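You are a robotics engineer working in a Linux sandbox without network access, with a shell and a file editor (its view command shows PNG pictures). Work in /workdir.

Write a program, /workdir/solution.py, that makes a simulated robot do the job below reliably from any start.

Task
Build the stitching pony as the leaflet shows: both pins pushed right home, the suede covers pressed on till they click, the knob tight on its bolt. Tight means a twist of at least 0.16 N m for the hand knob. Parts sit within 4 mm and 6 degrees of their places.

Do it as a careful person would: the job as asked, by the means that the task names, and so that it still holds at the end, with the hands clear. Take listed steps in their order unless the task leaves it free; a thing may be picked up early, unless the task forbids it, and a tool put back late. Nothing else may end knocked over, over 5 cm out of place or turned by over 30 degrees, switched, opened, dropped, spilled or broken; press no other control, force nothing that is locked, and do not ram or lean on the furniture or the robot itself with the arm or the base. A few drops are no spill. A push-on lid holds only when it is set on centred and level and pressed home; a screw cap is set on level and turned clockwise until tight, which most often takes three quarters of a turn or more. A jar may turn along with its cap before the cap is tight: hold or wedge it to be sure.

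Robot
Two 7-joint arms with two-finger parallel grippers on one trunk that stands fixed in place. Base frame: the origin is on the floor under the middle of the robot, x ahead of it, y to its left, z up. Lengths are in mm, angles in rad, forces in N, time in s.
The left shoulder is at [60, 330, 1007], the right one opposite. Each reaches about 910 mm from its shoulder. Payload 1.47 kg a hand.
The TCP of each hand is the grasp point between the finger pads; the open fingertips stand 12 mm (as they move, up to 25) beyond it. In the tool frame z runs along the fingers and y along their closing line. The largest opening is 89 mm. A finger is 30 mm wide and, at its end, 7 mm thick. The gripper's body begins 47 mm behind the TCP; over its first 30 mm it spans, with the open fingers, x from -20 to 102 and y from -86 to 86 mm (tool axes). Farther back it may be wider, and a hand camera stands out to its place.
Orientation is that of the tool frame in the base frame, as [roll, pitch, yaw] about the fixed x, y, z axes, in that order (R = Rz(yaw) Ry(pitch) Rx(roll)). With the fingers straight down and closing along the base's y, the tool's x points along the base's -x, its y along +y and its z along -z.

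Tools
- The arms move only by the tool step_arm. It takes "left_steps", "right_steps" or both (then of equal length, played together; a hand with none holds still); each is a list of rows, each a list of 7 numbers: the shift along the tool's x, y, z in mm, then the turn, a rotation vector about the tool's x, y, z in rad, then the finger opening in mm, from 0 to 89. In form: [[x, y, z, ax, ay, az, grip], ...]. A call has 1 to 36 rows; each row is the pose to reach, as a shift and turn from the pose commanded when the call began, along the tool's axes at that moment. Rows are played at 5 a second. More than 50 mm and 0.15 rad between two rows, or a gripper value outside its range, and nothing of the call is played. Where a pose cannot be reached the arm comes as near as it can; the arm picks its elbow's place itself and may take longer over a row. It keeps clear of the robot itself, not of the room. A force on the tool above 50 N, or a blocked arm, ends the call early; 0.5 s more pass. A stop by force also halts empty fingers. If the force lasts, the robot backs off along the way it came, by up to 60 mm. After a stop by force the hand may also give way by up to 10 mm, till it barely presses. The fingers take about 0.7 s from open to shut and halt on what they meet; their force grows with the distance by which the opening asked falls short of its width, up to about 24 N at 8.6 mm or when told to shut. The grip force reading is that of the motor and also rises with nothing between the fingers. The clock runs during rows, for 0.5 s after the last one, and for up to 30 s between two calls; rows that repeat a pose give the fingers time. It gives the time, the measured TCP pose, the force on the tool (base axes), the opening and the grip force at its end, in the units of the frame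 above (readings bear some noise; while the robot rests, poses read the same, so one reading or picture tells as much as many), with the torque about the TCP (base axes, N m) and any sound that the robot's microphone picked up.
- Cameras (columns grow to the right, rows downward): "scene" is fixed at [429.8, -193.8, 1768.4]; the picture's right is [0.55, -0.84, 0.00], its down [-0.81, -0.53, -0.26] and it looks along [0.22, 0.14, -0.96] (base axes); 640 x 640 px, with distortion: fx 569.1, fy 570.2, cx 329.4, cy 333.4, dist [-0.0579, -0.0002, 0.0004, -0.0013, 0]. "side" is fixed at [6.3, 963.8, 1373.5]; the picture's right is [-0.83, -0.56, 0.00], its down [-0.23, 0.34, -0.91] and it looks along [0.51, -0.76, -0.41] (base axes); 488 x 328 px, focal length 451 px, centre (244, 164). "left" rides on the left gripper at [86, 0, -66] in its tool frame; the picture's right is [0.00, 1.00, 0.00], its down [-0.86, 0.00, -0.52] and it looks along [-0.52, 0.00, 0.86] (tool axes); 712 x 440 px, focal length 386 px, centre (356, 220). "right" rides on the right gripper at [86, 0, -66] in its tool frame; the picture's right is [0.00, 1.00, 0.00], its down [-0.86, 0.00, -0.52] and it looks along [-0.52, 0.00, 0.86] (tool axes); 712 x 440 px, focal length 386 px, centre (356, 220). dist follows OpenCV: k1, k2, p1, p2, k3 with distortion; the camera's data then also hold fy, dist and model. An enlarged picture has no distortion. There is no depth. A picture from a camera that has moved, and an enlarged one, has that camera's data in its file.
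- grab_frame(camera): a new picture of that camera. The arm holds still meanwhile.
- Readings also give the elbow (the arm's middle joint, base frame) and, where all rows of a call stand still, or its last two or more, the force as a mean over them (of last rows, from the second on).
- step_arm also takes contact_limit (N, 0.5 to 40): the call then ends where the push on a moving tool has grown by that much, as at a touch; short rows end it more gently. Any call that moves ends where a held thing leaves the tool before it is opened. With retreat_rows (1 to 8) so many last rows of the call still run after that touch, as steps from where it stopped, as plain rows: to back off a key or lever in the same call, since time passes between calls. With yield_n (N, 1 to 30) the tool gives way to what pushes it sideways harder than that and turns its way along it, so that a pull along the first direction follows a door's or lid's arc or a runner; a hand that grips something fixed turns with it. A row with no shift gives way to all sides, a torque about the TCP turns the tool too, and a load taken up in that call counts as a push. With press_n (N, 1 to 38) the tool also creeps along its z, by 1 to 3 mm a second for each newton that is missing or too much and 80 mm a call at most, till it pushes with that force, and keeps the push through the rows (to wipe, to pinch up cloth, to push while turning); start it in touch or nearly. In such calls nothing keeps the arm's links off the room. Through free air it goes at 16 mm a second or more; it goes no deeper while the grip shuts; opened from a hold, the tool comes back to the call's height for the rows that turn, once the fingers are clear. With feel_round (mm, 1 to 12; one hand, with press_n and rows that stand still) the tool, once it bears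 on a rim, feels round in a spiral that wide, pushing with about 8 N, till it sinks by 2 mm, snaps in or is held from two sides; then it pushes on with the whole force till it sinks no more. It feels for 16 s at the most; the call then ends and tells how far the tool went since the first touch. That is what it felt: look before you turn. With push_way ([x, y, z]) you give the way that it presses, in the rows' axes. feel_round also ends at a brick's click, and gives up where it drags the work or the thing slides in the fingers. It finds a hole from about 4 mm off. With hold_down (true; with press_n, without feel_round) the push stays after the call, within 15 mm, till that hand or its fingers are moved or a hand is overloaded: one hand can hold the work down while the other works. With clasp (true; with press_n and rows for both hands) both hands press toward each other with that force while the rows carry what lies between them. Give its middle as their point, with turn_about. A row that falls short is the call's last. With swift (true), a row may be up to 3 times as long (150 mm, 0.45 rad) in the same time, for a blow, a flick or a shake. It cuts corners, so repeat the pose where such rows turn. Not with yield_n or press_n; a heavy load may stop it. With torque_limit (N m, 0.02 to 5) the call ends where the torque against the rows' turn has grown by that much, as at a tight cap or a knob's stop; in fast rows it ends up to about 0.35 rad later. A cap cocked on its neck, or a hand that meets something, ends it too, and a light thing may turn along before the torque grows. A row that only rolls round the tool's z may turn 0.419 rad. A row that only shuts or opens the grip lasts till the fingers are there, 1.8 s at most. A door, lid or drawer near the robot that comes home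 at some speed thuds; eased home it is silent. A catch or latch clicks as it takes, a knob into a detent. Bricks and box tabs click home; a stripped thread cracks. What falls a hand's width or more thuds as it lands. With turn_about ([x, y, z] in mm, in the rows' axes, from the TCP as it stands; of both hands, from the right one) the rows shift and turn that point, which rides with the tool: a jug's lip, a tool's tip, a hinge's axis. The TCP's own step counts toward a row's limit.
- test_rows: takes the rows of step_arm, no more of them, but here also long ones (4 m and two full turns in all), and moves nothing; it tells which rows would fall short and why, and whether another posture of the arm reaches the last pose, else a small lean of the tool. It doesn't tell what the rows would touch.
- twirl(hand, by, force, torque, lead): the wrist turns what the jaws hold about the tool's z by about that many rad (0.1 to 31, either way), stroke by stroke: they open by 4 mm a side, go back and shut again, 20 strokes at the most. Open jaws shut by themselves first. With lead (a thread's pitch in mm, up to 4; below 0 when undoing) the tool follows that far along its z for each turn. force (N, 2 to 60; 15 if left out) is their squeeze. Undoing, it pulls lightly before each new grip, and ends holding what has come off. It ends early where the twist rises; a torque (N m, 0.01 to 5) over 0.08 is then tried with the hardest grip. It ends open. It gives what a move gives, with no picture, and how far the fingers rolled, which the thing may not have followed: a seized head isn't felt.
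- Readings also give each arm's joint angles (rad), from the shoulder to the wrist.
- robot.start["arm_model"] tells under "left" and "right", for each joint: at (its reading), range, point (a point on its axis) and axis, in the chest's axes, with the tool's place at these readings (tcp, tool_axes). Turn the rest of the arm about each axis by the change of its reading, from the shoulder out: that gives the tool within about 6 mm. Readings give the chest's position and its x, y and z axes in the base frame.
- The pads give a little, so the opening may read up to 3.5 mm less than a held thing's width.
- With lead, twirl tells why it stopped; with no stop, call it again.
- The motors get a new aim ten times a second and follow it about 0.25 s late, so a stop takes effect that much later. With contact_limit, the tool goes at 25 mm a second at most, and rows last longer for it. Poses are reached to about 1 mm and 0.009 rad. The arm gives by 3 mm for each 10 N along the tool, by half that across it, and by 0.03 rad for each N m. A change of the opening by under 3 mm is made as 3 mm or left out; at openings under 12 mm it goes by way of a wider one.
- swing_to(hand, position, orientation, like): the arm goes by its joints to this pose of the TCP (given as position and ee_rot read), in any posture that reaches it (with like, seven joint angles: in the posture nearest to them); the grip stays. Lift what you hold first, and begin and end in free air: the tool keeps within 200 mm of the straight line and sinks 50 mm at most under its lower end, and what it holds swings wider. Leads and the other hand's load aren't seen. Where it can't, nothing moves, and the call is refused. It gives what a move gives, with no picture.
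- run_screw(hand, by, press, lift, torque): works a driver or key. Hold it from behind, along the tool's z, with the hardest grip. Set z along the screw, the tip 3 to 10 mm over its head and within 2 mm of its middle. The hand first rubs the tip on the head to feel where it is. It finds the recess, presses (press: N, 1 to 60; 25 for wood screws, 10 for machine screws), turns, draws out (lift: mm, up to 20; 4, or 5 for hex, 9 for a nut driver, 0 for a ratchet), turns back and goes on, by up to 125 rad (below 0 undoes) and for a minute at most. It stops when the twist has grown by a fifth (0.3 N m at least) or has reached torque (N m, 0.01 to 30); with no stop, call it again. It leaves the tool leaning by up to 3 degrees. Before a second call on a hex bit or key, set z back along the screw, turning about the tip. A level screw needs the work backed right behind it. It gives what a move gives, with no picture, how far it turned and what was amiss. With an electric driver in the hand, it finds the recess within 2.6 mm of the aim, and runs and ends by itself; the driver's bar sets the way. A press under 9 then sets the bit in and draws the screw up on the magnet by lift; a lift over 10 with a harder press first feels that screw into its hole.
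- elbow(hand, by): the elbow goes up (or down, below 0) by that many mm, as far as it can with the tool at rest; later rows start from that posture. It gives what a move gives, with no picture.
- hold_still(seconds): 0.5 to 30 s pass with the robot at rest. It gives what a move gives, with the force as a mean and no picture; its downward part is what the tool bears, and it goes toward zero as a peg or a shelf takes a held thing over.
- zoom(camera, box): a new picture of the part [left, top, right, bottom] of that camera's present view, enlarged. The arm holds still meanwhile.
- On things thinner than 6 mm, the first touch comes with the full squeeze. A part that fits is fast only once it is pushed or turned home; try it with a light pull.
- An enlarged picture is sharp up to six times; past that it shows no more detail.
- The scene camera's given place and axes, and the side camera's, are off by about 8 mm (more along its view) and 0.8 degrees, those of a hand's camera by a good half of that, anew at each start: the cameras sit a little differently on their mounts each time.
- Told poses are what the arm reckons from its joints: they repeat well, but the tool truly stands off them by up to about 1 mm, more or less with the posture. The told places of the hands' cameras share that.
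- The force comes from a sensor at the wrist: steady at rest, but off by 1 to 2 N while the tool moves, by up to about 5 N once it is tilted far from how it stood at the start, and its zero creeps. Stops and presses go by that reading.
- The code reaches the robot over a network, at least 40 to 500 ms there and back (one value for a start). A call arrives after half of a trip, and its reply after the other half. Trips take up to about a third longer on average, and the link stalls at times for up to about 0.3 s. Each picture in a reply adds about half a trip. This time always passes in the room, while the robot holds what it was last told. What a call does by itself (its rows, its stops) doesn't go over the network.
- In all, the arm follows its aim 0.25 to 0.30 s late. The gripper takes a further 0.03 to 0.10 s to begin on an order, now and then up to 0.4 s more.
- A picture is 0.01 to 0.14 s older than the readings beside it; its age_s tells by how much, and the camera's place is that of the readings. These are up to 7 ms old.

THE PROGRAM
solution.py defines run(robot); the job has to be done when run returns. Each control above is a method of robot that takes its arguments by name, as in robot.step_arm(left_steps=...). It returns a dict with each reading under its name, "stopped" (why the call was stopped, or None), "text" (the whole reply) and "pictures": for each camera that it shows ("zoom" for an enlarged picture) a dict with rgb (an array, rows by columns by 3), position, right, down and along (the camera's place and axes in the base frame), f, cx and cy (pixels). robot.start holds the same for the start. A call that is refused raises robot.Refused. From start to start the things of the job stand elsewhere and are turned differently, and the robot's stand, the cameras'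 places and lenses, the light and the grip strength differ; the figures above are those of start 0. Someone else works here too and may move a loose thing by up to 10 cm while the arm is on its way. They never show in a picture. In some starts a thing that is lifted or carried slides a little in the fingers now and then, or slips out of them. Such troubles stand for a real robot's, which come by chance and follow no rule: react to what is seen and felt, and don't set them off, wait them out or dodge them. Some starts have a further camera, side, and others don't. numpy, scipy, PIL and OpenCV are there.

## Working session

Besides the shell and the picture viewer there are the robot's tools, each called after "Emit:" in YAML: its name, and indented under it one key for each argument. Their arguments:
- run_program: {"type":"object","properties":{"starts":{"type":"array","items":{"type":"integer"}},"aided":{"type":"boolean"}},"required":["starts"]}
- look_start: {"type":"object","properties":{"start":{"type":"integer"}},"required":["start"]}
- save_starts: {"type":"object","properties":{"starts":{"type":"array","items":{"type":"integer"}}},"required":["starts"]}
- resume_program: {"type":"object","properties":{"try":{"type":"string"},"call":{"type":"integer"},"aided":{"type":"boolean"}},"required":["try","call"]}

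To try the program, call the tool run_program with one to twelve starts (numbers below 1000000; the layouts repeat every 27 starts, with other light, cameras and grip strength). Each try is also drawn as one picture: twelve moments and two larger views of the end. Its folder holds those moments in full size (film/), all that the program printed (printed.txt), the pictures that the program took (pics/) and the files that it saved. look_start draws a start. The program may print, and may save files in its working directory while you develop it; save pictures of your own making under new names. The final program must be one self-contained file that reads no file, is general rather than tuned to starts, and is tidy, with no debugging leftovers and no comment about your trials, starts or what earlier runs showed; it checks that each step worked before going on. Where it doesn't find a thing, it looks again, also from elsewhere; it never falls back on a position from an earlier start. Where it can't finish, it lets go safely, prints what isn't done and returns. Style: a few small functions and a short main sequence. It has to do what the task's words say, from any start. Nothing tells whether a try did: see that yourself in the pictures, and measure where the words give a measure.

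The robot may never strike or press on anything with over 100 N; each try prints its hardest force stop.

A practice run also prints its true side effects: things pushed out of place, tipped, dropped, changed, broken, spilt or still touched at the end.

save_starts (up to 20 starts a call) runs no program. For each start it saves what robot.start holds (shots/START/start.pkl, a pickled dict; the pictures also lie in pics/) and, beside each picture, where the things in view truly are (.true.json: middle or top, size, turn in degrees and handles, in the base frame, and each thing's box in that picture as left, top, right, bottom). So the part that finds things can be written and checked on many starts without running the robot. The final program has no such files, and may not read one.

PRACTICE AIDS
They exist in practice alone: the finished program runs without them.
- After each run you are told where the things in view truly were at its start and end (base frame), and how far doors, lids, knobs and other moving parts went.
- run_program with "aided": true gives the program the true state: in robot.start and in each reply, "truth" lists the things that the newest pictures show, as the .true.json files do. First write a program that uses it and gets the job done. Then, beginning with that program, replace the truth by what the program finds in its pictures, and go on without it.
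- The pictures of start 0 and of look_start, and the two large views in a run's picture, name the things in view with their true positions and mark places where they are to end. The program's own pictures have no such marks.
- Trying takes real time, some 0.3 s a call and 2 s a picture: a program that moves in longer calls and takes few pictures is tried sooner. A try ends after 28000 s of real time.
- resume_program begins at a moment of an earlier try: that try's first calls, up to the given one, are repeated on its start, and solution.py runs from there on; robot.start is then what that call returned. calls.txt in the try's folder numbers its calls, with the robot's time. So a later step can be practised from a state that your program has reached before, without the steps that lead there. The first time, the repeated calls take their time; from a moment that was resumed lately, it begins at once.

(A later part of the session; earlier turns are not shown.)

```bash
cd /workdir; cat src/c_*.py src/d_*.py
```

```text
# ---------------------------------------------------------------- fitting shapes to pictures

def lens():
    return Thing("lens", np.eye(4), Balls(np.zeros((1, 3)), np.zeros(1)))


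class View:
    """A picture without distortion. Its lens is a Thing whose pose corrects the camera's told place."""

    def __init__(self, picture, lens, blockers=()):
        self.f, self.lens, self.blockers = picture["f"], lens, list(blockers)
        self.centre, self.colours, self.marks = np.array([picture["cx"], picture["cy"]]) - 0.5, {}, []
        axes = np.c_[picture["right"], picture["down"], picture["along"]]
        self.told = pose(Rotation.from_matrix(axes).as_matrix(), picture["position"])
        self.levels = [cv2.GaussianBlur(np.array(picture["rgb"], np.uint8), (0, 0), 0.7)]
        for _ in range(3):
            self.levels.append(cv2.pyrDown(self.levels[-1]))

    @property
    def T(self):
        return self.told @ self.lens.T

    @property
    def eye(self):
        return self.T[:3, 3]

    def project(self, points):
        local = apply(inv(self.T), points)
        return self.f * local[..., :2] / np.maximum(local[..., 2:], 1) + self.centre, local[..., 2]

    def rays(self, pixels):
        flat = (np.asarray(pixels) - self.centre) / self.f
        return unit(np.concatenate([flat, np.ones_like(flat[..., :1])], -1)) @ self.T[:3, :3].T

    def covers(self, pixels, border=0):
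        height, width = self.levels[0].shape[:2]
        u, v = pixels[..., 0], pixels[..., 1]
        return (u > border) & (v > border) & (u < width - 1 - border) & (v < height - 1 - border)


def in_sight(points, eye, things, margin=1.0):
    """Which points no thing hides from the eye."""
    seen, centre = np.ones(len(points), bool), points.mean(0)
    spread, sight = norm(points - centre, axis=1).max(), centre - eye
    for thing in things:
        nearest = eye + sight * np.clip((thing.middle - eye) @ sight / (sight @ sight), 0, 1)
        if norm(thing.middle - nearest) < thing.shape.radius + spread + margin:
            seen &= ~thing.hides(points, eye, margin)
    return seen


def edge_offsets(view, pixels, tangents, reach):
    """How far (px) across each pixel's tangent the likeliest edge lies, and how sure that is."""
    level = int(np.clip(np.log2(reach / 6), 0, 3))
    scale, normals = 2**level, tangents[:, ::-1] * [1, -1]
    count = int(2 * reach / scale) + 3
    steps = np.arange(-count, count + 1) / 2
    lines = pixels[:, None] / scale + steps[:, None] * normals[:, None]
    profile = np.mean([cv2.remap(view.levels[level], (lines + k * tangents[:, None]).astype(np.float32), None,
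                                 cv2.INTER_CUBIC, borderMode=cv2.BORDER_REPLICATE) for k in (-1.5, 0, 1.5)], axis=0)
    slope = norm((profile[:, 2:] - profile[:, :-2]) / (profile.mean(1, keepdims=True) + 25), axis=2)
    before, here, after, steps = slope[:, :-2], slope[:, 1:-1], slope[:, 2:], steps[2:-2]
    merit = ((here >= after) & (here > before)) * np.sqrt(here) * np.exp(-(steps * scale / reach) ** 2)
    best = np.arange(len(pixels)), merit.argmax(1)
    a, b, c = before[best], here[best], after[best]
    offsets = steps[best[1]] + np.clip((a - c) / np.minimum(a - 2 * b + c, -1e-6), -1, 1) / 4
    return offsets * scale, np.clip((b - 0.02) / 0.06, 0, 1) * (merit[best] > 0)


def match_edges(view, thing, reach, others):
    """For the thing's edges in sight: point, direction across, offset (mm), sureness and pixel size (mm)."""
    pixel, depth = view.project(thing.middle)
    if depth < 20 or not view.covers(pixel, -view.f * thing.shape.radius / depth):
        return None
    edges = thing.shape.outline(apply(inv(thing.T), view.eye))
    points = apply(thing.T, edges[:, :3])
    pixels, depth = view.project(points)
    keep = view.covers(pixels, 4) & (depth > 20)
    if keep.sum() > 2:
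        keep &= in_sight(points, view.eye, others)
    if keep.sum() < 3:
        return None
    points, pixels, size = points[keep], pixels[keep], depth[keep] / view.f
    tangents = unit(view.project(points + 0.1 * edges[keep, 3:6] @ thing.T[:3, :3].T)[0] - pixels)
    offsets, sure = edge_offsets(view, pixels, tangents, max(2.5, reach / np.median(size)))
    normals = tangents[:, ::-1] * [1, -1]
    across = np.c_[normals, -((pixels - view.centre) * normals).sum(1) / view.f] @ view.T[:3, :3].T
    return points, across, offsets * size, sure, size


def trust(turns, shifts, T=np.eye(4), lever=(0, 0, 0)):
    """The weight of a pose known to these standard deviations along the axes of T, at this lever from the thing's middle."""
    A = np.kron(np.eye(2), T[:3, :3].T)
    A[3:, :3] = T[:3, :3].T @ np.cross(np.eye(3), lever).T
    return A.T @ np.diag(np.r_[np.ones(3) * turns, np.ones(3) * shifts] ** -2.0) @ A


def moved(thing, start):
    return np.r_[rotvec(thing.T @ inv(start.T)), thing.middle - start.middle]


LOOSE = trust(0.15, 10)
LEVEL = trust((0.001, 0.001, 0.2), (10, 10, 0.7))
MOUNT = trust(0.015, 8)


def fit(free, views, reaches, others=()):
    """Move the free things and lenses, given with their trust, until their edges lie on the pictures' edges."""
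    slots = {thing: slice(6 * k, 6 * k + 6) for k, thing in enumerate(free)}
    starts, prior = {thing: thing.at(thing.T) for thing in free}, block_diag(*free.values())
    bodies = [thing for thing in free if thing.kind != "lens"]
    for reach in reaches:
        rows = [np.zeros((1, len(prior) + 2))]
        for view in views:
            own = [(t, []) for t in view.marks if view.lens in free]
            for thing, rest in own + [(t, [o for o in (*others, *bodies, *view.blockers) if o is not t]) for t in bodies]:
                if found := match_edges(view, thing, reach, rest):
                    points, across, offsets, sure, size = found
                    row = np.zeros((len(points), len(prior)))
                    if thing in free:
                        row[:, slots[thing]] = np.c_[np.cross(points - thing.middle, across), across]
                    if view.lens in free:
                        R = view.told[:3, :3]
                        row[:, slots[view.lens]] = -np.c_[np.cross(points - view.eye, across) @ R, across @ R]
                    rows.append(np.c_[row, offsets, 0.1 * sure / (0.2**2 + size**2)])
        rows = np.vstack(rows)
        J, offsets, weights = rows[:, :-2], rows[:, -2], rows[:, -1]
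        pull, step = prior @ np.concatenate([moved(*pair) for pair in starts.items()]), np.zeros(len(prior))
        for share in (1, 0.6, 0.4, 0.25, 0.25):
            JW = J.T * (weights / (1 + ((offsets - J @ step) / (reach * share)) ** 2) ** 2)
            step = np.linalg.solve(JW @ J + prior, JW @ offsets - pull)
        for thing, slot in slots.items():
            thing.T = shift(step[slot][3:]) @ turn(step[slot][:3], thing.middle) @ thing.T


def confirmed(thing, views, others):
    """For each of the thing's edge samples in sight, how well the pictures confirm it, from 0 to 1."""
    marks = [np.zeros(5)]
    for view in views:
        if found := match_edges(view, thing, 1.2, [o for o in (*others, *view.blockers) if o is not thing]):
            _, _, offsets, sure, size = found
            marks.append(sure * np.exp(-((offsets / (0.6 + size)) ** 2)))
    return np.concatenate(marks)


def best_fit(guesses, views, weight, reaches, others, expected=None):
    """Fit each guess at a thing. Gives the one with the most evidence, and the share of its edges that is confirmed."""
    results = []
    for guess in guesses:
        fit({guess: weight}, views, reaches, others)
        marks = confirmed(guess, views, others)
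        surprise = moved(guess, expected or guess)
        results.append(((marks - 0.45).sum() - surprise @ weight @ surprise, guess, marks.mean()))
    return max(results, key=lambda result: result[0])[1:]


# ---------------------------------------------------------------- finding things

# Colours from shade to light, as log(red/green), log(green/blue) and log(green), all relative to the table's grey.
WOOD, BRASS = ((0.35, 0.55, -0.7), (0.19, 0.22, 0.35)), ((0.45, 1.28, -0.4), (0.32, 0.55, -0.33))
PALE = ((0.16, 0.28, 0.18), (0.12, 0.15, 0.45))
COLOURS = {
    "table": ((0, 0, -0.5), (0, 0, 0.15)), "leaflet": ((0.08, 0.1, 0.2), (0.06, 0.05, 0.7)), "board": PALE, "jaw board": PALE, "parts board": PALE,
    "base": ((0.42, 0.35, -1.3), (0.16, 0, -0.05)), "spacer": WOOD, "jaw": WOOD, "pin": ((1.07, 0.21, -1.09), (0.6, -0.02, -0.37)),
    "cover": ((0.76, 1.06, -1.28), (0.6, 0.58, -0.24)), "bolt": ((0.12, 0.2, -0.62), (0.01, -0.04, 0.41)), "washer": BRASS,
    "knob": ((0.18, 0.29, -1.15), (0.01, -0.1, -0.47)), "post": BRASS, "wax": ((0.43, 1.12, -0.48), (0.24, 0.62, 0.41)),
    "reel": ((0.22, 0.43, -0.4), (0.09, 0.13, 0.49))}

# Which of its own directions points up when a part is at rest.
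RESTS = {"spacer": (Z, -Z, X, Y), "jaw": (Z, X, -X, Y, -Y), "cover": (Z, -Z, X, Y), "pin": (X, X, X, Z), "bolt": (X, X, X, Z),
         "washer": (X, Z), "knob": (Z, Z, -Z, X), "post": (Z, X), "wax": (Z, Z, X), "reel": (Z, Z, X)}
SIGHTS = unit(np.vstack([Z, -Z] + [ring(np.sin(a), np.cos(a), round(16 * np.sin(a))) for a in rad(np.arange(1, 8) * 22.5)]))


def tint(rgb):
    r, g, b = np.moveaxis(np.log(rgb + np.float32(6)), -1, 0)
    return np.stack([r - g, g - b, g], -1)


def set_grey(views):
    """Tell the views' lens how the table's top looks through it: it is the bluest thing there."""
    grid, found = box(np.arange(500, 900, 12), np.arange(-500, 500, 12), (TABLE,)), []
    for view in views:
        pixels, depth = view.project(grid)
        u, v = pixels[view.covers(pixels) & (depth > 0)].astype(int).T
        found.append(tint(view.levels[0][v, u]))
    found = np.vstack(found)
    warmth = found[:, :2].sum(1)
    views[0].lens.grey = np.median(found[warmth < np.percentile(warmth, 10) + 0.06], axis=0)


def colour_map(view, kind):
    """How likely each pixel of the half-size picture shows this kind of thing."""
    if not view.colours:
        scale = np.array([0.03, 0.06, 0.2], np.float32)
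        tints = (tint(view.levels[1]) - view.lens.grey.astype(np.float32)) / scale
        for colour in set(COLOURS.values()):
            a, b = np.array(colour, np.float32) / scale
            along = np.clip((tints - a) @ (b - a) / ((b - a) @ (b - a)), 0, 1)[..., None]
            view.colours[colour] = (1 + ((tints - a - along * (b - a)) ** 2).sum(-1) / 4) ** -3
        total = sum(view.colours.values()) + 0.01
        view.colours = {colour: (255 * odds / total).astype(np.uint8) for colour, odds in view.colours.items()}
    return view.colours[COLOURS[kind]]


def grain(image):
    """The picture's edges as vectors of twice their gradient's angle, at most 1 long."""
    gx, gy = (cv2.Sobel(image, cv2.CV_32F, k, 1 - k) / (8 * (image + np.float32(25))) for k in (1, 0))
    edges = np.dstack([(gx**2 - gy**2).sum(2), (2 * gx * gy).sum(2)])
    return edges / (norm(edges, axis=2, keepdims=True) + 0.06**2)


@functools.cache
def sketches(kind):
    """Per line of sight: 32 edge points, their tangents and 16 points in the coloured part, in homogeneous columns."""
    shape = SHAPES[kind]
    skin = shape.skin[shape.skin[:, 2] < 0] if kind == "pin" else shape.skin
    inner = 0.85 * skin[np.random.default_rng(0).choice(len(skin), 16)] + 0.15 * skin.mean(0)
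    table = []
    for sight in SIGHTS:
        edges = shape.outline(shape.middle + 600 * sight)
        edges = edges[np.linspace(0, len(edges) - 1, 32).astype(int)]
        table.append(np.c_[np.r_[edges[:, 3:6], edges[:, :3], inner], np.arange(80) >= 32].T)
    return np.array(table, np.float32)


def unexplained(view, known):
    """A half-size mask that is 0 where the picture shows a hand or a known thing that others don't lie on."""
    mask = np.ones(view.levels[1].shape[:2], np.float32)
    for thing in (*known, *view.blockers):
        if thing.kind in (*RESTS, "leaflet", "fingers"):
            for hull in thing.shape.hulls:
                pixels, depth = view.project(apply(thing.T, hull.points))
                if depth.min() > 10:
                    cv2.fillConvexPoly(mask, cv2.convexHull((pixels / 2).round().astype(np.int32)), 0)
    return mask


class Clues:
    """What the views show of the colour and the edges of a kind of thing, where no known thing explains it."""

    def __init__(self, kind, views, known, near):
        self.kind, self.shape, self.views, self.known = kind, SHAPES[kind], views, known
        self.sizes = [norm(view.eye - near) / view.f for view in views]
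        self.masks, self.colours = [unexplained(view, known) for view in views], []
        for view, size, mask in zip(views, self.sizes, self.masks):
            colour = colour_map(view, kind) * mask / 255
            self.colours.append(mask * (colour - 0.7 * cv2.blur(colour, (int(1.3 * self.shape.radius / size),) * 2)))

    def focus(self, blur):
        """Take the edges from pictures whose pixels are about this wide (mm)."""
        self.edges = []
        for view, size, mask in zip(self.views, self.sizes, self.masks):
            level = int(np.clip(np.log2(blur / size) + 0.5, 1, 3))
            edges = grain(view.levels[level])
            mask = cv2.resize(cv2.erode(mask, None), edges.shape[1::-1], interpolation=cv2.INTER_AREA)
            self.edges.append((2**level, np.dstack([edges * mask[..., None], mask])))

    def likeness(self, poses):
        total, count = np.zeros(len(poses)), np.ones(len(poses))
        for view, (scale, edges), colour in zip(self.views, self.edges, self.colours):
            M = (inv(view.T) @ poses)[:, :3].astype(np.float32)
            middle = M @ np.r_[self.shape.middle, 1]
            size = view.f / np.maximum(middle[:, 2:], 1)
            seen = view.covers(size * middle[:, :2] + view.centre, -0.5 * size[:, 0] * self.shape.radius) & (middle[:, 2] > 50)
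            if seen.any():
                local = M[seen] @ sketches(self.kind)[(np.einsum("nij,ni->nj", M[seen, :, :3], middle[seen]) @ SIGHTS.T).argmin(1)]
                flat = local[:, :2, 32:] / np.maximum(local[:, 2:, 32:], 1)
                du, dv = np.moveaxis(local[:, :2, :32] - flat[..., :32] * local[:, 2:, :32], 1, 0)
                u, v = np.moveaxis(np.float32(view.f) * flat + view.centre[:, None].astype(np.float32), 1, 0)
                cos, sin, shown = cv2.split(cv2.remap(edges, u[:, :32] / scale, v[:, :32] / scale, cv2.INTER_LINEAR))
                total[seen] += ((cos * (dv**2 - du**2) - 2 * sin * du * dv) / (du**2 + dv**2 + 1e-6)).mean(1)
                total[seen] += cv2.remap(colour, u[:, 32:] / 2, v[:, 32:] / 2, cv2.INTER_LINEAR).mean(1)
                count[seen] += 0.3 + 0.7 * shown.mean(1)
        return total / count

    def best(self, poses, count, apart):
        """The best poses that stay out of the known things, without those that put the shape nearly where a better one does."""
        scores = self.likeness(poses)
        order = np.argsort(-scores)[:20 * count]
        clash = (gap(carry(poses[order], sketches(self.kind)[0, :3, 64:].T), self.known, 1, False) < -0.3).mean(1)
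        poses = poses[order[np.argsort(clash - scores[order])]]
        axes = poses[:, :3, :3] * (self.shape.high - self.shape.low) / 2
        marks = np.c_[carry(poses, np.array([self.shape.middle, self.shape.skin.mean(0)])).reshape(-1, 6),
                      (axes @ np.swapaxes(axes, 1, 2)).reshape(-1, 9) / self.shape.radius / 2]
        chosen, free = [], np.ones(len(poses), bool)
        while free.any() and len(chosen) < count:
            chosen.append(free.argmax())
            free &= norm(marks - marks[chosen[-1]], axis=1) > apart
        return poses[chosen]

    def spots(self, area, count, random):
        """Random points low over the area, mostly where the views agree on the colour."""
        step = 5 if self.kind in RESTS else 15
        grid = np.stack(np.meshgrid(*(np.arange(*span, step) for span in area), TABLE + np.array([8, 20, 35])), -1)
        grid, votes, seen = grid.reshape(len(grid), -1, 3), 0, 1
        for view, colour in zip(self.views, self.colours):
            pixels = view.project(grid)[0]
            votes, seen = votes + cv2.remap(colour, (pixels / 2).astype(np.float32), None, cv2.INTER_LINEAR), seen + view.covers(pixels)
        odds = (np.maximum(votes / seen, 0).ravel() + 0.02) ** 2
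        return grid.reshape(-1, 3)[random.choice(len(odds), count, p=odds / odds.sum())] + random.uniform(-step / 2, step / 2, (count, 3))


def lowest(shape, poses):
    return (poses[:, 2, :3] @ shape.corners.T).min(1) + poses[:, 2, 3]


def rest_poses(kind):
    return np.array([inv(frame(up, X + Y + Z)) for up in RESTS.get(kind, (Z,))])


def guesses(kind, spots, random):
    """Random poses in which this kind of thing covers the spots and rests on the table or a little above it."""
    count, loose = len(spots), kind in RESTS
    spin, tilt = random.uniform(0, 2 * np.pi, (2, count)), loose * random.choice((0, 0.2), count) * random.normal(size=count)
    poses = np.tile(np.eye(4), (count, 1, 1))
    poses[:, :3, :3] = about_z(spin[0]) @ about_y(tilt) @ about_z(spin[1])
    poses = poses @ random.choice(rest_poses(kind), count)
    poses[:, :3, 3] = spots - np.einsum("nij,nj->ni", poses[:, :3, :3], random.choice(sketches(kind)[0, :3, 64:].T, count))
    poses[:, 2, 3] += TABLE - lowest(SHAPES[kind], poses) + loose * random.choice((0, 9, 9, 16), count)
    return poses


def jiggled(kind, poses, by, random):
    """For each pose itself and eleven others near it."""
    shape, poses = SHAPES[kind], np.repeat(poses, 12, axis=0)
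    steps = random.normal(0, by, (len(poses), 6)) * random.choice((0, 0, 1, 2), (len(poses), 6))
    steps *= 1 if kind in RESTS else (0, 0, 1, 1, 1, 0)
    steps[::12] = 0
    middles = carry(poses, shape.middle[None])[:, 0]
    poses[:, :3, :3] = Rotation.from_rotvec(steps[:, :3] / shape.radius).as_matrix() @ poses[:, :3, :3]
    poses[:, :3, 3] = middles + steps[:, 3:] - poses[:, :3, :3] @ shape.middle
    poses[:, 2, 3] += np.maximum(TABLE - lowest(shape, poses), 0)
    return poses


def candidates(kind, views, area, known, random):
    """A few likely things of this kind in the area: random guesses that have climbed to where they look best."""
    clues = Clues(kind, views, known, np.r_[np.mean(area, axis=1), TABLE])
    poses = guesses(kind, clues.spots(area, 12000, random), random)
    for share, count in ((1, 120), (2, 40), (3, 12)):
        blur = clues.shape.radius**0.5 / share
        clues.focus(blur)
        poses = clues.best(poses, count, 2 * blur)
        for _ in range(10):
            tries = jiggled(kind, poses, 0.7 * blur, random)
            poses = tries[12 * np.arange(len(poses)) + clues.likeness(tries).reshape(-1, 12).argmax(1)]
    return [Thing(kind, T) for T in clues.best(poses, 3, 4 * blur)]


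def lookalikes(thing):
    """The thing as it is, and turned or slid in the ways that leave its outline nearly the same."""
    turns = {"spacer": (X, X / 2, -X / 2), "jaw": (Z,), "cover": (X,), "knob": (X, Z / 6), "wax": (X,), "bolt": (Z / 4,),
             "base": (Z,), "board": (Z / 2,)}.get(thing.kind, ())
    slides = (-7, 7) if thing.kind in ("jaw", "pin", "bolt", "post") else ()
    centre = thing.shape.middle * (Z if thing.kind == "jaw" else 1)
    return [thing.at(thing.T @ T) for T in [turn(np.pi * way, centre) for way in (0 * Z, *turns)] + [shift(by * Z) for by in slides]]


SURE = 0.6


def find(kind, views, area, known, random, hints=(), searches=2):
    """The likeliest thing of this kind, from the hints or else in the area, and the share of its edges that is confirmed."""
    weight, reaches = LOOSE if kind in RESTS else LEVEL, np.array([1, 0.6, 0.35, 0.2]) * SHAPES[kind].radius ** 0.5
    found, share = list(hints), 0
    for search in range(not hints, searches + 1):
        found += candidates(kind, views, area, known, random) if search else []
        thing, _ = best_fit(found, views, weight, reaches[:3], known)
        thing, share = best_fit(lookalikes(thing), views, weight, reaches[kind != "board":], known)
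        if kind in RESTS and 0.4 < share < 0.8:
            thing, share = best_fit([thing.at(T) for T in jiggled(kind, thing.T[None], 4, random)], views, weight, reaches[1:], known)
        found = [thing]
        if share > SURE:
            break
    return found[0], share
```

```bash
cd /workdir; cat src/e_*.py src/f_*.py src/g_*.py
```

```text
# ---------------------------------------------------------------- the arms' kinematics

UPPER, FORE, WRIST = np.array([52.5, 0, 293]), np.array([-77.5, 0, 342.5]), np.array([-76, 0, 246.8])
FLANGE = np.diag([-1.0, -1.0, 1.0])
CAMERA = frame([-0.5173, 0, 0.8558], Y, [86, 0, -66])


def about_z(angle):
    c, s, o = np.cos(angle), np.sin(angle), np.zeros_like(angle)
    return np.stack([c, -s, o, s, c, o, o, o, o + 1], -1).reshape(np.shape(angle) + (3, 3))


def about_y(angle):
    c, s, o = np.cos(angle), np.sin(angle), np.zeros_like(angle)
    return np.stack([c, o, s, o, o + 1, o, -s, o, c], -1).reshape(np.shape(angle) + (3, 3))


class Chain:
    RADII = np.array([62, 62, 65, 65, 55, 52, 48, 48, 48, 48, 48, 48, 50, 48, 46, 44], float)

    def __init__(self, model, chest):
        self.shoulder = np.add(model["point"][0], chest)
        self.low, self.high = np.array(model["range"]).T
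        self.signs = np.where(np.arange(7) % 2, 1, np.sign(model["axis"][0][2]))
        joints = self.inverse(frame(-Z, X, self.shoulder + (220, np.sign(self.shoulder[1]) * 115, 70)))
        self.rest = joints[self.awkwardness(joints, self.forward(joints)[1]).argmin()]

    def forward(self, joints):
        """The tool's poses, and the centres of the balls that cover the links."""
        q = np.moveaxis(joints * self.signs, -1, 0)
        upper = about_z(q[0]) @ about_y(q[1]) @ about_z(q[2])
        fore = upper @ about_y(q[3])
        hand = fore @ about_z(q[4]) @ about_y(q[5])
        elbow = self.shoulder + upper @ UPPER
        wrist = elbow + fore @ FORE
        tools = np.tile(np.eye(4), q[0].shape + (1, 1))
        tools[..., :3, :3], tools[..., :3, 3] = hand @ about_z(q[6]) @ FLANGE, wrist + hand @ WRIST
        balls = [self.shoulder + upper @ (0, 0, z) for z in (90, 190)]
        balls += [elbow + upper @ (0, 30 * s, 0) for s in SIDES] + [elbow + fore @ (-77.5, 0, z) for z in (70, 150)]
        balls += [wrist + hand @ (0, y * s, 0) - fore @ (0, 0, z) for s in SIDES for y, z in ((25, 130), (45, 65), (45, 0))]
        balls += [wrist + hand @ p for p in ((0, 0, 0), (-40, 0, 10), (-76, 0, 0), (-76, 0, 45))]
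        return tools, np.stack(balls, -2)

    def inverse(self, T):
        """All postures that give the tool this pose, on a grid over the last joint."""
        q7 = np.linspace(-2.9, 2.9, 160)
        hand = T[:3, :3] @ FLANGE @ about_z(-q7)
        wrist = T[:3, 3] - self.shoulder - hand @ WRIST
        cos = ((wrist**2).sum(1) - UPPER @ UPPER - FORE @ FORE) / (2 * norm(UPPER) * norm(FORE))
        q4 = np.arccos(unit(UPPER) @ unit(FORE)) + np.arccos(np.clip(cos, -1, 1))
        x, y, z = np.einsum("nij,ni->jn", hand, wrist)
        rise = (about_y(-q4) @ UPPER + FORE)[:, 2] / np.hypot(x, z)
        found = []
        for s, t in itertools.product(SIDES, SIDES):
            q6 = s * np.arccos(np.clip(rise, -1, 1)) - np.arctan2(x, z)
            q5 = np.pi - np.arctan2(y, np.cos(q6) * x + np.sin(q6) * z)
            R = hand @ about_y(-q6) @ about_z(-q5) @ about_y(-q4)
            q1, q3 = np.arctan2(t * R[:, 1, 2], t * R[:, 0, 2]), np.arctan2(t * R[:, 2, 1], -t * R[:, 2, 0])
            q = np.c_[q1, t * np.arccos(np.clip(R[:, 2, 2], -1, 1)), q3, q4, q5, q6, q7]
            found.append(q[(np.abs(cos) < 1) & (np.abs(rise) < 1)])
        joints = (np.vstack(found) * self.signs + np.pi) % (2 * np.pi) - np.pi
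        return joints[self.allows(joints)]

    def allows(self, joints):
        within = ((joints > self.low + 0.12) & (joints < self.high - 0.12)).all(1)
        return within & (np.abs(joints[:, 0]) < 2) & (joints[:, 3] > 0.55) & (np.abs(joints[:, 5] - 0.5) < 1.8)

    def strain(self, tools):
        """A quick price for tool poses near the end of the reach or pointing upward; infinite beyond it."""
        z = tools[..., :3, 2]
        axis = tools[..., :3, 3] - WRIST[2] * z - self.shoulder
        along = (axis * z).sum(-1)
        span = np.hypot(along, norm(axis - along[..., None] * z, axis=-1) + WRIST[0])
        price = np.maximum(span - 610, 0) / 20 + np.maximum(z[..., 2] + 0.3, 0) * 2 + np.maximum(-z[..., 0], 0)
        return np.where((span < 644) & (z[..., 2] < 0.3), price, np.inf)

    def awkwardness(self, joints, balls):
        limits = np.maximum(0.55 - np.minimum(joints - self.low, self.high - joints), 0).sum(-1)
        wrist = np.maximum(np.abs(joints[..., 5] - 0.6) - 1.3, 0)
        low_elbow = np.maximum(self.shoulder[2] + 90 - balls[..., 2:4, 2].mean(-1), 0)
        twist = (joints[..., ::2] ** 2 * (0.1, 0.2, 0.04, 0.04)).sum(-1)
        return 3 * limits + 2 * wrist + 3 * np.maximum(0.85 - joints[..., 3], 0) + low_elbow / 120 + twist


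# ---------------------------------------------------------------- the arms

class Trouble(Exception):
    """A step didn't work."""


class Cell:
    """The robot's last readings and what is known of the things on the table."""

    def __init__(self, robot):
        self.robot, self.state, self.things = robot, dict(robot.start), []
        self.left, self.right = self.arms = Arm(self, "left"), Arm(self, "right")
        self.left.other, self.right.other = self.right, self.left
        self.scene, self.random = View(robot.start["pictures"]["scene"], lens()), np.random.default_rng(0)

    def call(self, control, **arguments):
        try:
            reply = getattr(self.robot, control)(**arguments)
        except self.robot.Refused as refusal:
            raise Trouble(f"{control} was refused: {refusal}") from None
        self.state.update(reply)
        return reply

    def known(self, *but):
        return [thing for thing in self.things if thing.sure and thing not in but]

    def loose(self, *kinds):
        return [thing for thing in self.things if thing.kind in kinds and thing.place is None]

    def built(self, *kinds):
        return [thing for thing in self.things if thing.kind in kinds and thing.place is not None]

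    def move(self, thing, T):
        """Note a thing's new pose; what is built on the base goes with it."""
        for rider in self.built(*RESTS) if thing.kind == "base" else ():
            rider.T = T @ inv(thing.T) @ rider.T
        thing.T = T

    def picture(self, middle, radius):
        """What the fixed camera sees round a point."""
        pixel, depth = self.scene.project(middle)
        half = radius * self.scene.f / depth
        corners = np.clip([pixel - half, pixel + half], 0, self.scene.levels[0].shape[1::-1])
        picture = self.call("zoom", camera="scene", box=corners.astype(int).ravel().tolist())["pictures"]["zoom"]
        return View(picture, self.scene.lens, self.left.body() + self.right.body())


class Arm:
    def __init__(self, cell, name):
        self.cell, self.name, self.lens = cell, name, lens()
        self.chain = Chain(cell.state["arm_model"][name], cell.state["chest position"])
        self.grip, self.load, self.hold, self.span, self.claim = 89.0, None, None, None, []
        self.T = self.aim = self.reading()
        self.mount = inv(self.T) @ View(cell.state["pictures"][name], self.lens).told

    def read(self, key):
        return np.array(self.cell.state[f"{self.name}_{key}"])

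    def reading(self):
        return pose(Rotation.from_euler("xyz", self.read("ee_rot")).as_matrix(), self.read("position"))

    @property
    def joints(self):
        return self.read("joint angles")

    @property
    def width(self):
        return int(np.clip(self.read("width").round(), 0, 89))

    def body(self):
        balls = Balls(self.chain.forward(self.joints)[1], Chain.RADII)
        return [Thing("arm", np.eye(4), balls), Thing("palm", self.T, palm(self.width)), Thing("fingers", self.T, fingers(self.width))]

    def reserve(self, *poses):
        """Keep the other arm out of the room that this one needs to go to these poses."""
        self.claim = [part.at(shift(T[:3, 3] - self.T[:3, 3]) @ part.T) for T in poses for part in self.body()]

    def obstacles(self, *but):
        return self.cell.known(self.load, *but) + self.other.body() + self.other.claim

    def carry(self, thing):
        self.load, self.hold = thing, thing and inv(self.T) @ thing.T

    def settle(self, T):
        """Note where the tool is, and with it the load, unless that has slipped out."""
        self.T = T
        if self.load:
            self.load.T = T @ self.hold
            if self.width < max(self.span - 6, self.span / 2):
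                lost, self.load, self.span = self.load, None, None
                lost.sure = False
                raise Trouble(f"the {lost.kind} slipped out of the {self.name} hand")

    def step(self, poses, **options):
        """Play the poses in one call. Gives the reason if that ended early."""
        start, end = self.aim, poses[-1]
        rows = [[*D[:3, 3].tolist(), *rotvec(D).tolist(), self.grip] for D in inv(start) @ poses]
        reply = self.cell.call("step_arm", **{self.name + "_steps": rows}, **options)
        T, way, stopped = self.reading(), end[:3, 3] - start[:3, 3], reply["stopped"]
        if stopped and "row's line" in stopped:
            self.aim = blend(start, end, (T[:3, 3] - start[:3, 3]) @ way / (way @ way + 1e-9))
        elif stopped or "press_n" in options or norm(T[:3, 3] - end[:3, 3]) > 6 or norm(rotvec(inv(T) @ end)) > 0.05:
            self.aim, stopped = T, stopped or "out of reach" in reply["text"] and "a pose was out of reach"
        elif end is not start:
            self.aim = blend(end, T, 0.3)
        if self.load and "snap" in reply["text"]:
            self.load.fast = True
        self.settle(T)
        return stopped

    def play(self, poses, **options):
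        for chunk in np.array_split(poses, (len(poses) + 35) // 36):
            if stopped := self.step(chunk, **options):
                return stopped

    def line(self, T, pace=35, **options):
        """Move straight to the pose, by so many mm a row."""
        D = inv(self.aim) @ T
        count = int(max(norm(D[:3, 3]) / pace, norm(rotvec(D)) / 0.12)) + 1
        return self.play([blend(self.aim, T, (k + 1) / count) for k in range(count)], **options)

    def open(self, width):
        if width != self.grip:
            self.grip = float(width)
            self.step([self.aim])

    def posture(self, poses, obstacles):
        """The price and joint angles of the best posture at the first pose from which the other poses can follow."""
        prices, later = np.zeros(1), None
        for T in poses[::-1]:
            joints = self.chain.inverse(T)[::2]
            if not len(joints):
                return np.inf, None
            balls = self.chain.forward(joints)[1]
            room = (gap(balls, obstacles, 110) - Chain.RADII).min(1)
            own = self.chain.awkwardness(joints, balls) + np.where(room > 4, np.maximum(40 - room, 0) / 15, np.inf)
            prices = own / len(poses) + (0 if later is None else (prices + 2 * cdist(joints, later, "chebyshev") ** 2).min(1))
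            later = joints
        best = (prices + 0.08 * np.abs(later - self.joints).sum(1)).argmin()
        return prices[best], later[best]

    def room(self, tools, obstacles):
        """The least gap between the hand or its load and the obstacles, at each of these poses."""
        points = hand_points(self.width, 14)
        if self.load:
            points = np.r_[points, apply(self.hold, self.load.shape.spread(10))]
        return gap(carry(tools, points), obstacles).min(1)

    def clearance(self, joints, obstacles):
        tools, balls = self.chain.forward(joints)
        return np.minimum(self.room(tools, obstacles), (gap(balls, obstacles, 100) - Chain.RADII).min(1))

    def route(self, goal):
        """Postures that lead to the goal with room to spare all the way."""
        start, obstacles = self.joints, self.obstacles()
        ends = self.clearance(np.array([start, goal]), obstacles)

        @functools.cache
        def free(a, b, room):
            joints = np.linspace(nodes[a], nodes[b], int(np.abs(nodes[b] - nodes[a]).max() / 0.04) + 4)
            away = np.array([np.abs(joints - end).max(1) for end in (start, goal)])
            needed = np.minimum((ends[:, None] - 2 + 1.3 * room * away).min(0), room)
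            return all((self.clearance(joints[k::4], obstacles) >= needed[k::4]).all() for k in (2, 0, 1, 3))

        nodes, blocked = [start, goal, self.chain.rest], collections.defaultdict(list)
        for end, lift in itertools.product((start, goal, (start + goal) / 2), ((0, 0, 50), (-20, 0, 120), (-90, 0, 220))):
            found = self.chain.inverse(shift(lift) @ self.chain.forward(end)[0])
            nodes += list(found[np.argsort(norm(found - end, axis=1))[:1]])
        for spread, room in ((0.2, 22), (0.3, 22), (0.45, 22), (0.6, 22), (0.3, 12), (0.8, 12), (0.8, 12)):
            lengths = cdist(nodes, nodes) + 0.3
            for _ in range(60):
                for a, b in blocked[room]:
                    lengths[a, b] = lengths[b, a] = np.inf
                route, before = [0], dijkstra(lengths, indices=1, return_predecessors=True)[1]
                while before[route[-1]] >= 0:
                    route.append(before[route[-1]])
                if route[-1] != 1:
                    break
                bad = next((edge for edge in zip(route, route[1:]) if not free(*edge, room)), None)
                if not bad:
                    return [nodes[k] for k in route]
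                blocked[room].append(bad)
            random = self.cell.random
            more = start + random.random((40, 1)) * (goal - start) + random.normal(0, spread, (40, 7))
            more = more[self.chain.allows(more)]
            nodes += list(more[self.clearance(more, obstacles) >= 30][:12]) if len(more) else []
        raise Trouble(f"the {self.name} arm finds no free way")

    def follow(self, route):
        """Lead the tool along the way that these postures give it."""
        rows = []
        for a, b in zip(route, route[1:]):
            tools = self.chain.forward(np.linspace(a, b, 200))[0]
            turns = np.arccos(np.clip((np.einsum("nij,nij->n", tools[1:, :3, :3], tools[:-1, :3, :3]) - 1) / 2, -1, 1))
            lengths = np.maximum(norm(np.diff(tools[:, :3, 3], axis=0), axis=1) / 44, turns / 0.125)
            lengths = np.cumsum(np.maximum(lengths, np.abs(b - a).max() / 199 / 0.18))
            rows += list(tools[np.searchsorted(lengths, np.linspace(0, lengths[-1], int(lengths[-1]) + 2))])
        if stopped := self.play(rows):
            raise Trouble(f"the {self.name} arm was stopped: {stopped}")

    def swing(self, goal):
        self.follow(self.route(goal))

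    def go(self, *poses, but=()):
        """Travel to the first pose, in a posture that also suits the others."""
        price, joints = self.posture(poses, self.obstacles(*but))
        if price == np.inf:
            raise Trouble(f"a pose is beyond the {self.name} arm")
        self.swing(joints)

    @property
    def parked(self):
        return norm(self.T[:3, 3] - self.chain.forward(self.chain.rest)[0][:3, 3]) < 30

    def park(self):
        if not self.parked:
            self.swing(self.chain.rest)

    def back_off(self):
        """Move a little way up or back, to where there is the most room."""
        ways = unit([Z, Z - 0.9 * self.T[:3, 2], -self.T[:3, 2]])
        way = max(ways, key=lambda way: self.room([shift(k * way) @ self.T for k in (4, 8, 15, 25, 50)], self.obstacles()).sum())
        self.line(shift(50 * way) @ self.aim, 5, contact_limit=15)

    def picture(self):
        view = View(self.cell.call("grab_frame", camera=self.name)["pictures"][self.name], self.lens)
        self.settle(view.told @ inv(self.mount))
        view.blockers = self.body()[2:] + self.other.body()
        view.marks = [Thing("pads", self.T, Shape(pads(float(self.read("width")))))] if self.span is None else []
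        return view

    def look(self, target, distance, direction=Z):
        """Bring the camera to where it sees the target from about this distance and direction."""
        obstacles, options = self.obstacles(), []
        screens = [t for t in obstacles if t not in self.other.claim and gap(target, [t], table=False) > 5]
        sides = np.vstack([Z] + [ring(np.sin(a), np.cos(a), 16) for a in rad([15, 30, 45, 60, 75])])
        eyes = np.vstack([target + k * distance * sides for k in (1, 1.25, 1.6)])
        prices = 3 * norm(unit(eyes - target) - unit(direction), axis=1) + 2 * norm(eyes - target, axis=1) / distance
        prices += [5 * (not in_sight(target[None], eye, screens, 4)[0]) for eye in eyes]
        rolls = spins(12) @ turn(-0.15 * X) @ inv(CAMERA)
        tools = (np.array([frame(target - eye, X, eye) for eye in eyes])[:, None] @ rolls).reshape(-1, 4, 4)
        prices = np.repeat(prices, len(rolls)) + self.chain.strain(tools) + np.maximum(-tools[:, 2, 0], 0)
        prices += 0.15 * (3 - np.einsum("nij,ij->n", tools[:, :3, :3], self.T[:3, :3]))
        prices[gap(carry(tools, hand_points(self.width, 24)), obstacles).min(1) < 28] = np.inf
        for k in np.argsort(prices)[:300]:
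            if len(options) < 14 and prices[k] < np.inf:
                price, joints = self.posture([tools[k]], obstacles)
                if price < np.inf:
                    options.append((price + prices[k] + 0.3 * norm(joints - self.joints), joints))
        if not options:
            raise Trouble(f"the {self.name} camera finds no view")
        self.swing(min(options, key=lambda option: option[0])[1])
        return self.picture()


# ---------------------------------------------------------------- choosing grasps

def spins(count, middle=None):
    turns = [turn(2 * np.pi * k / count * Z) for k in range(count)]
    return np.array(turns + ([] if middle is None else [T @ turn(np.pi * X, middle * Z) for T in turns]))


def across(degrees):
    return turn(rad(degrees) * Z)[:3, 0]


SYMMETRIES = {"base": spins(1), "spacer": spins(2), "jaw": spins(1), "pin": spins(18), "cover": spins(2), "bolt": spins(4),
              "washer": spins(18, 0), "knob": spins(6), "post": spins(12, 35), "wax": spins(18), "reel": spins(12, 23)}

# Where a part can be pinched: the point, the closing line, the width and a price.
PINCHES = {
    "base": [((x, 0, 46), Y, 75.5, abs(x) / 15) for x in (-30, 0, 30)] + [((0, s * 31.5, 48), Y, 12, 3) for s in SIDES]
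            + [((s * 37.6, 0, 50), X, 12, 4) for s in SIDES],
    "spacer": [((0, 0, z), axis, width, 0) for z in (30, 46) for axis, width in ((Y, 50), (X, 30))] + [((0, 0, 28), Z, 56, 0)],
    "jaw": [((x, 0, z), Y, 50, abs(z - 105) / 50) for x, z in ((0, 65), (0, 90), (0, 115), (3, 140), (12, 160))]
           + [((0, y, 110), X, 16, 0.3) for y in (-15, 15)],
    "pin": [((0, 0, -11), Y, 18, 0), ((0, 0, 20), Y, 8, 1)],
    "cover": [((0, 0, 15), Y, 54.5, 0), ((0, 0, 15), X, 14.5, 0.3), ((0, 0, 12), Z, 24.4, 0.3)],
    "bolt": [((0, 0, -5.5), across(a), 22, 0) for a in range(0, 90, 15)] + [((0, 0, 35), across(a), 8, 1) for a in (0, 30, 60)],
    "washer": [((0, 0, 0), Y, 27.4, 0), ((11, 0, 0), Z, 5.6, 1)],
    "knob": [((0, 0, 19), Y, 32.3, 0), ((0, 0, 19), X, 36, 2)],
    "post": [((0, 0, z), Y, 10, 0) for z in (40, 58)],
    "wax": [((0, 0, 19), Y, 35.8, 0), ((0, 0, 21.5), Y, 35.8, 0.5)],
    "reel": [((0, 0, z), Y, 37, 0) for z in (23, 35)],
}
DEPTHS = {3.8: 1.2, 9: 0.3, 16: 0}
PLAY = 13
HOVER = 60


def opening(width):
    return int(min(width + PLAY, 89))


@functools.cache
def grasps(kind):
    """The tool poses in the part's frame at which the hand can come in and shut on it, with their widths and prices."""
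    shape, found = SHAPES[kind], []
    for (point, axis, width, price), angle, roll, depth, aside in itertools.product(
            PINCHES[kind], rad(np.arange(0, 360, 15)), spins(2), DEPTHS, (-12, -7, 0, 7, 12)):
        T = frame(axis, X if axis[2] else Z, point) @ turn(angle * Z) @ frame(X, -Y) @ roll @ shift(aside, 0, depth - fingertip(width))
        coming = carry([T, T @ shift(0, 0, -25), T @ shift(0, 0, -HOVER)], hand_points(opening(width), 8)).reshape(-1, 3)
        if shape.distance(coming).min() > 2.5 and shape.distance(apply(T, hand_points(round(width) + 2, 8))).min() > 0.3:
            found.append((T, width, price + DEPTHS[depth] + abs(aside) / 15))
    return tuple(np.array(column) for column in zip(*found))


class Station:
    """One arm's grasps on a part at one pose, which the part reaches or leaves by way of the given shift."""

    def __init__(self, arm, thing, T, way, choice=None):
        self.arm, self.way, self.stroke, self.obstacles = arm, way, 0, arm.cell.known(thing) + arm.other.claim
        local, self.widths, self.merits = choice or grasps(thing.kind)
        self.tools = (T @ SYMMETRIES[thing.kind])[:, None] @ local
        heights = (self.tools[..., 2, :3] @ palm(50).spread(40).T).min(-1) + self.tools[..., 2, 3] - TABLE
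        self.prices = np.where(heights > 0, arm.chain.strain(self.tools), np.inf)
        self.sifted, self.checked = np.zeros((2, *self.prices.shape), bool)

    def room(self, tools, width, step):
        points = hand_points(width, step) if step else fingertips(width)
        return gap(carry(tools, points), self.obstacles, 10).min(-1)

    def totals(self, other):
        return self.prices.min(0) + other.prices.min(0) + self.merits

    def sift(self, other):
        """Of the grasps that might serve both stations, drop those where the hand clearly has no room here."""
        fresh = (self.totals(other) < np.inf) & ~self.sifted
        for step, width in itertools.product((60, 20, 0), np.unique(self.widths)):
            some = np.flatnonzero(fresh & (self.prices < np.inf) & (self.widths == width))
            for chunk in np.array_split(some, len(some) // 500 + 1) if len(some) else ():
                self.prices.flat[chunk[self.room(self.tools.reshape(-1, 4, 4)[chunk], opening(width), step) < 1.5]] = np.inf
        self.sifted |= fresh

    def path(self, tool):
        """The tool's poses on coming in empty, on turning to and fro if it has a stroke, and on leaving with the part."""
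        turns = [tool @ turn(share * self.stroke * Z) for share in (0.5, 1, 0.5, 0) if self.stroke]
        return [tool @ shift(0, 0, -HOVER), tool, *turns, shift(self.way) @ tool]

    def best(self, grasp):
        """The price and tool pose of the cheapest way to use the grasp, after a closer look at it."""
        index = self.prices[:, grasp].argmin(), grasp
        if not self.checked[index] and self.prices[index] < np.inf:
            self.checked[index], width = True, self.widths[grasp]
            hover, tool, *_, away = path = self.path(self.tools[index])
            room = min(self.room([blend(tool, hover, k) for k in (0, 0.15, 0.4, 1)], opening(width), 4).min(),
                       self.room([blend(tool, away, k) for k in (0, 0.2, 0.5, 1)], round(width), 4).min())
            swept = [T @ turn(angle * Z) for angle in np.arange(0, self.stroke + 0.1, 0.2) for T in (hover, tool)]
            wide = gap(carry([*swept, away], palm(opening(width)).skin), self.obstacles).min()
            tight = room < 1.5 or wide < 5
            self.prices[index] += np.inf if tight else 3 / room + 15 / wide + self.arm.posture(path, self.obstacles)[0]
        return self.prices[index], self.tools[index]


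Plan = collections.namedtuple("Plan", "price arm width source start target end")


def cheapest(pairs):
    """The plan with the best grasp that serves both stations of one of the pairs, if there is any."""
    for a, b in pairs:
        a.sift(b)
        b.sift(a)
    best = None
    for count in range(300):
        a, b = min(pairs, key=lambda pair: pair[0].totals(pair[1]).min())
        grasp = a.totals(b).argmin()
        if a.totals(b)[grasp] >= (best.price - 0.6 - count / 30 if best else np.inf):
            break
        price, start = a.best(grasp)
        more, end = b.best(grasp) if price < np.inf else (0, None)
        if price + more + a.merits[grasp] < (best.price if best else np.inf):
            best = Plan(price + more + a.merits[grasp], a.arm, a.widths[grasp], a, start, b, end)
    return best
```

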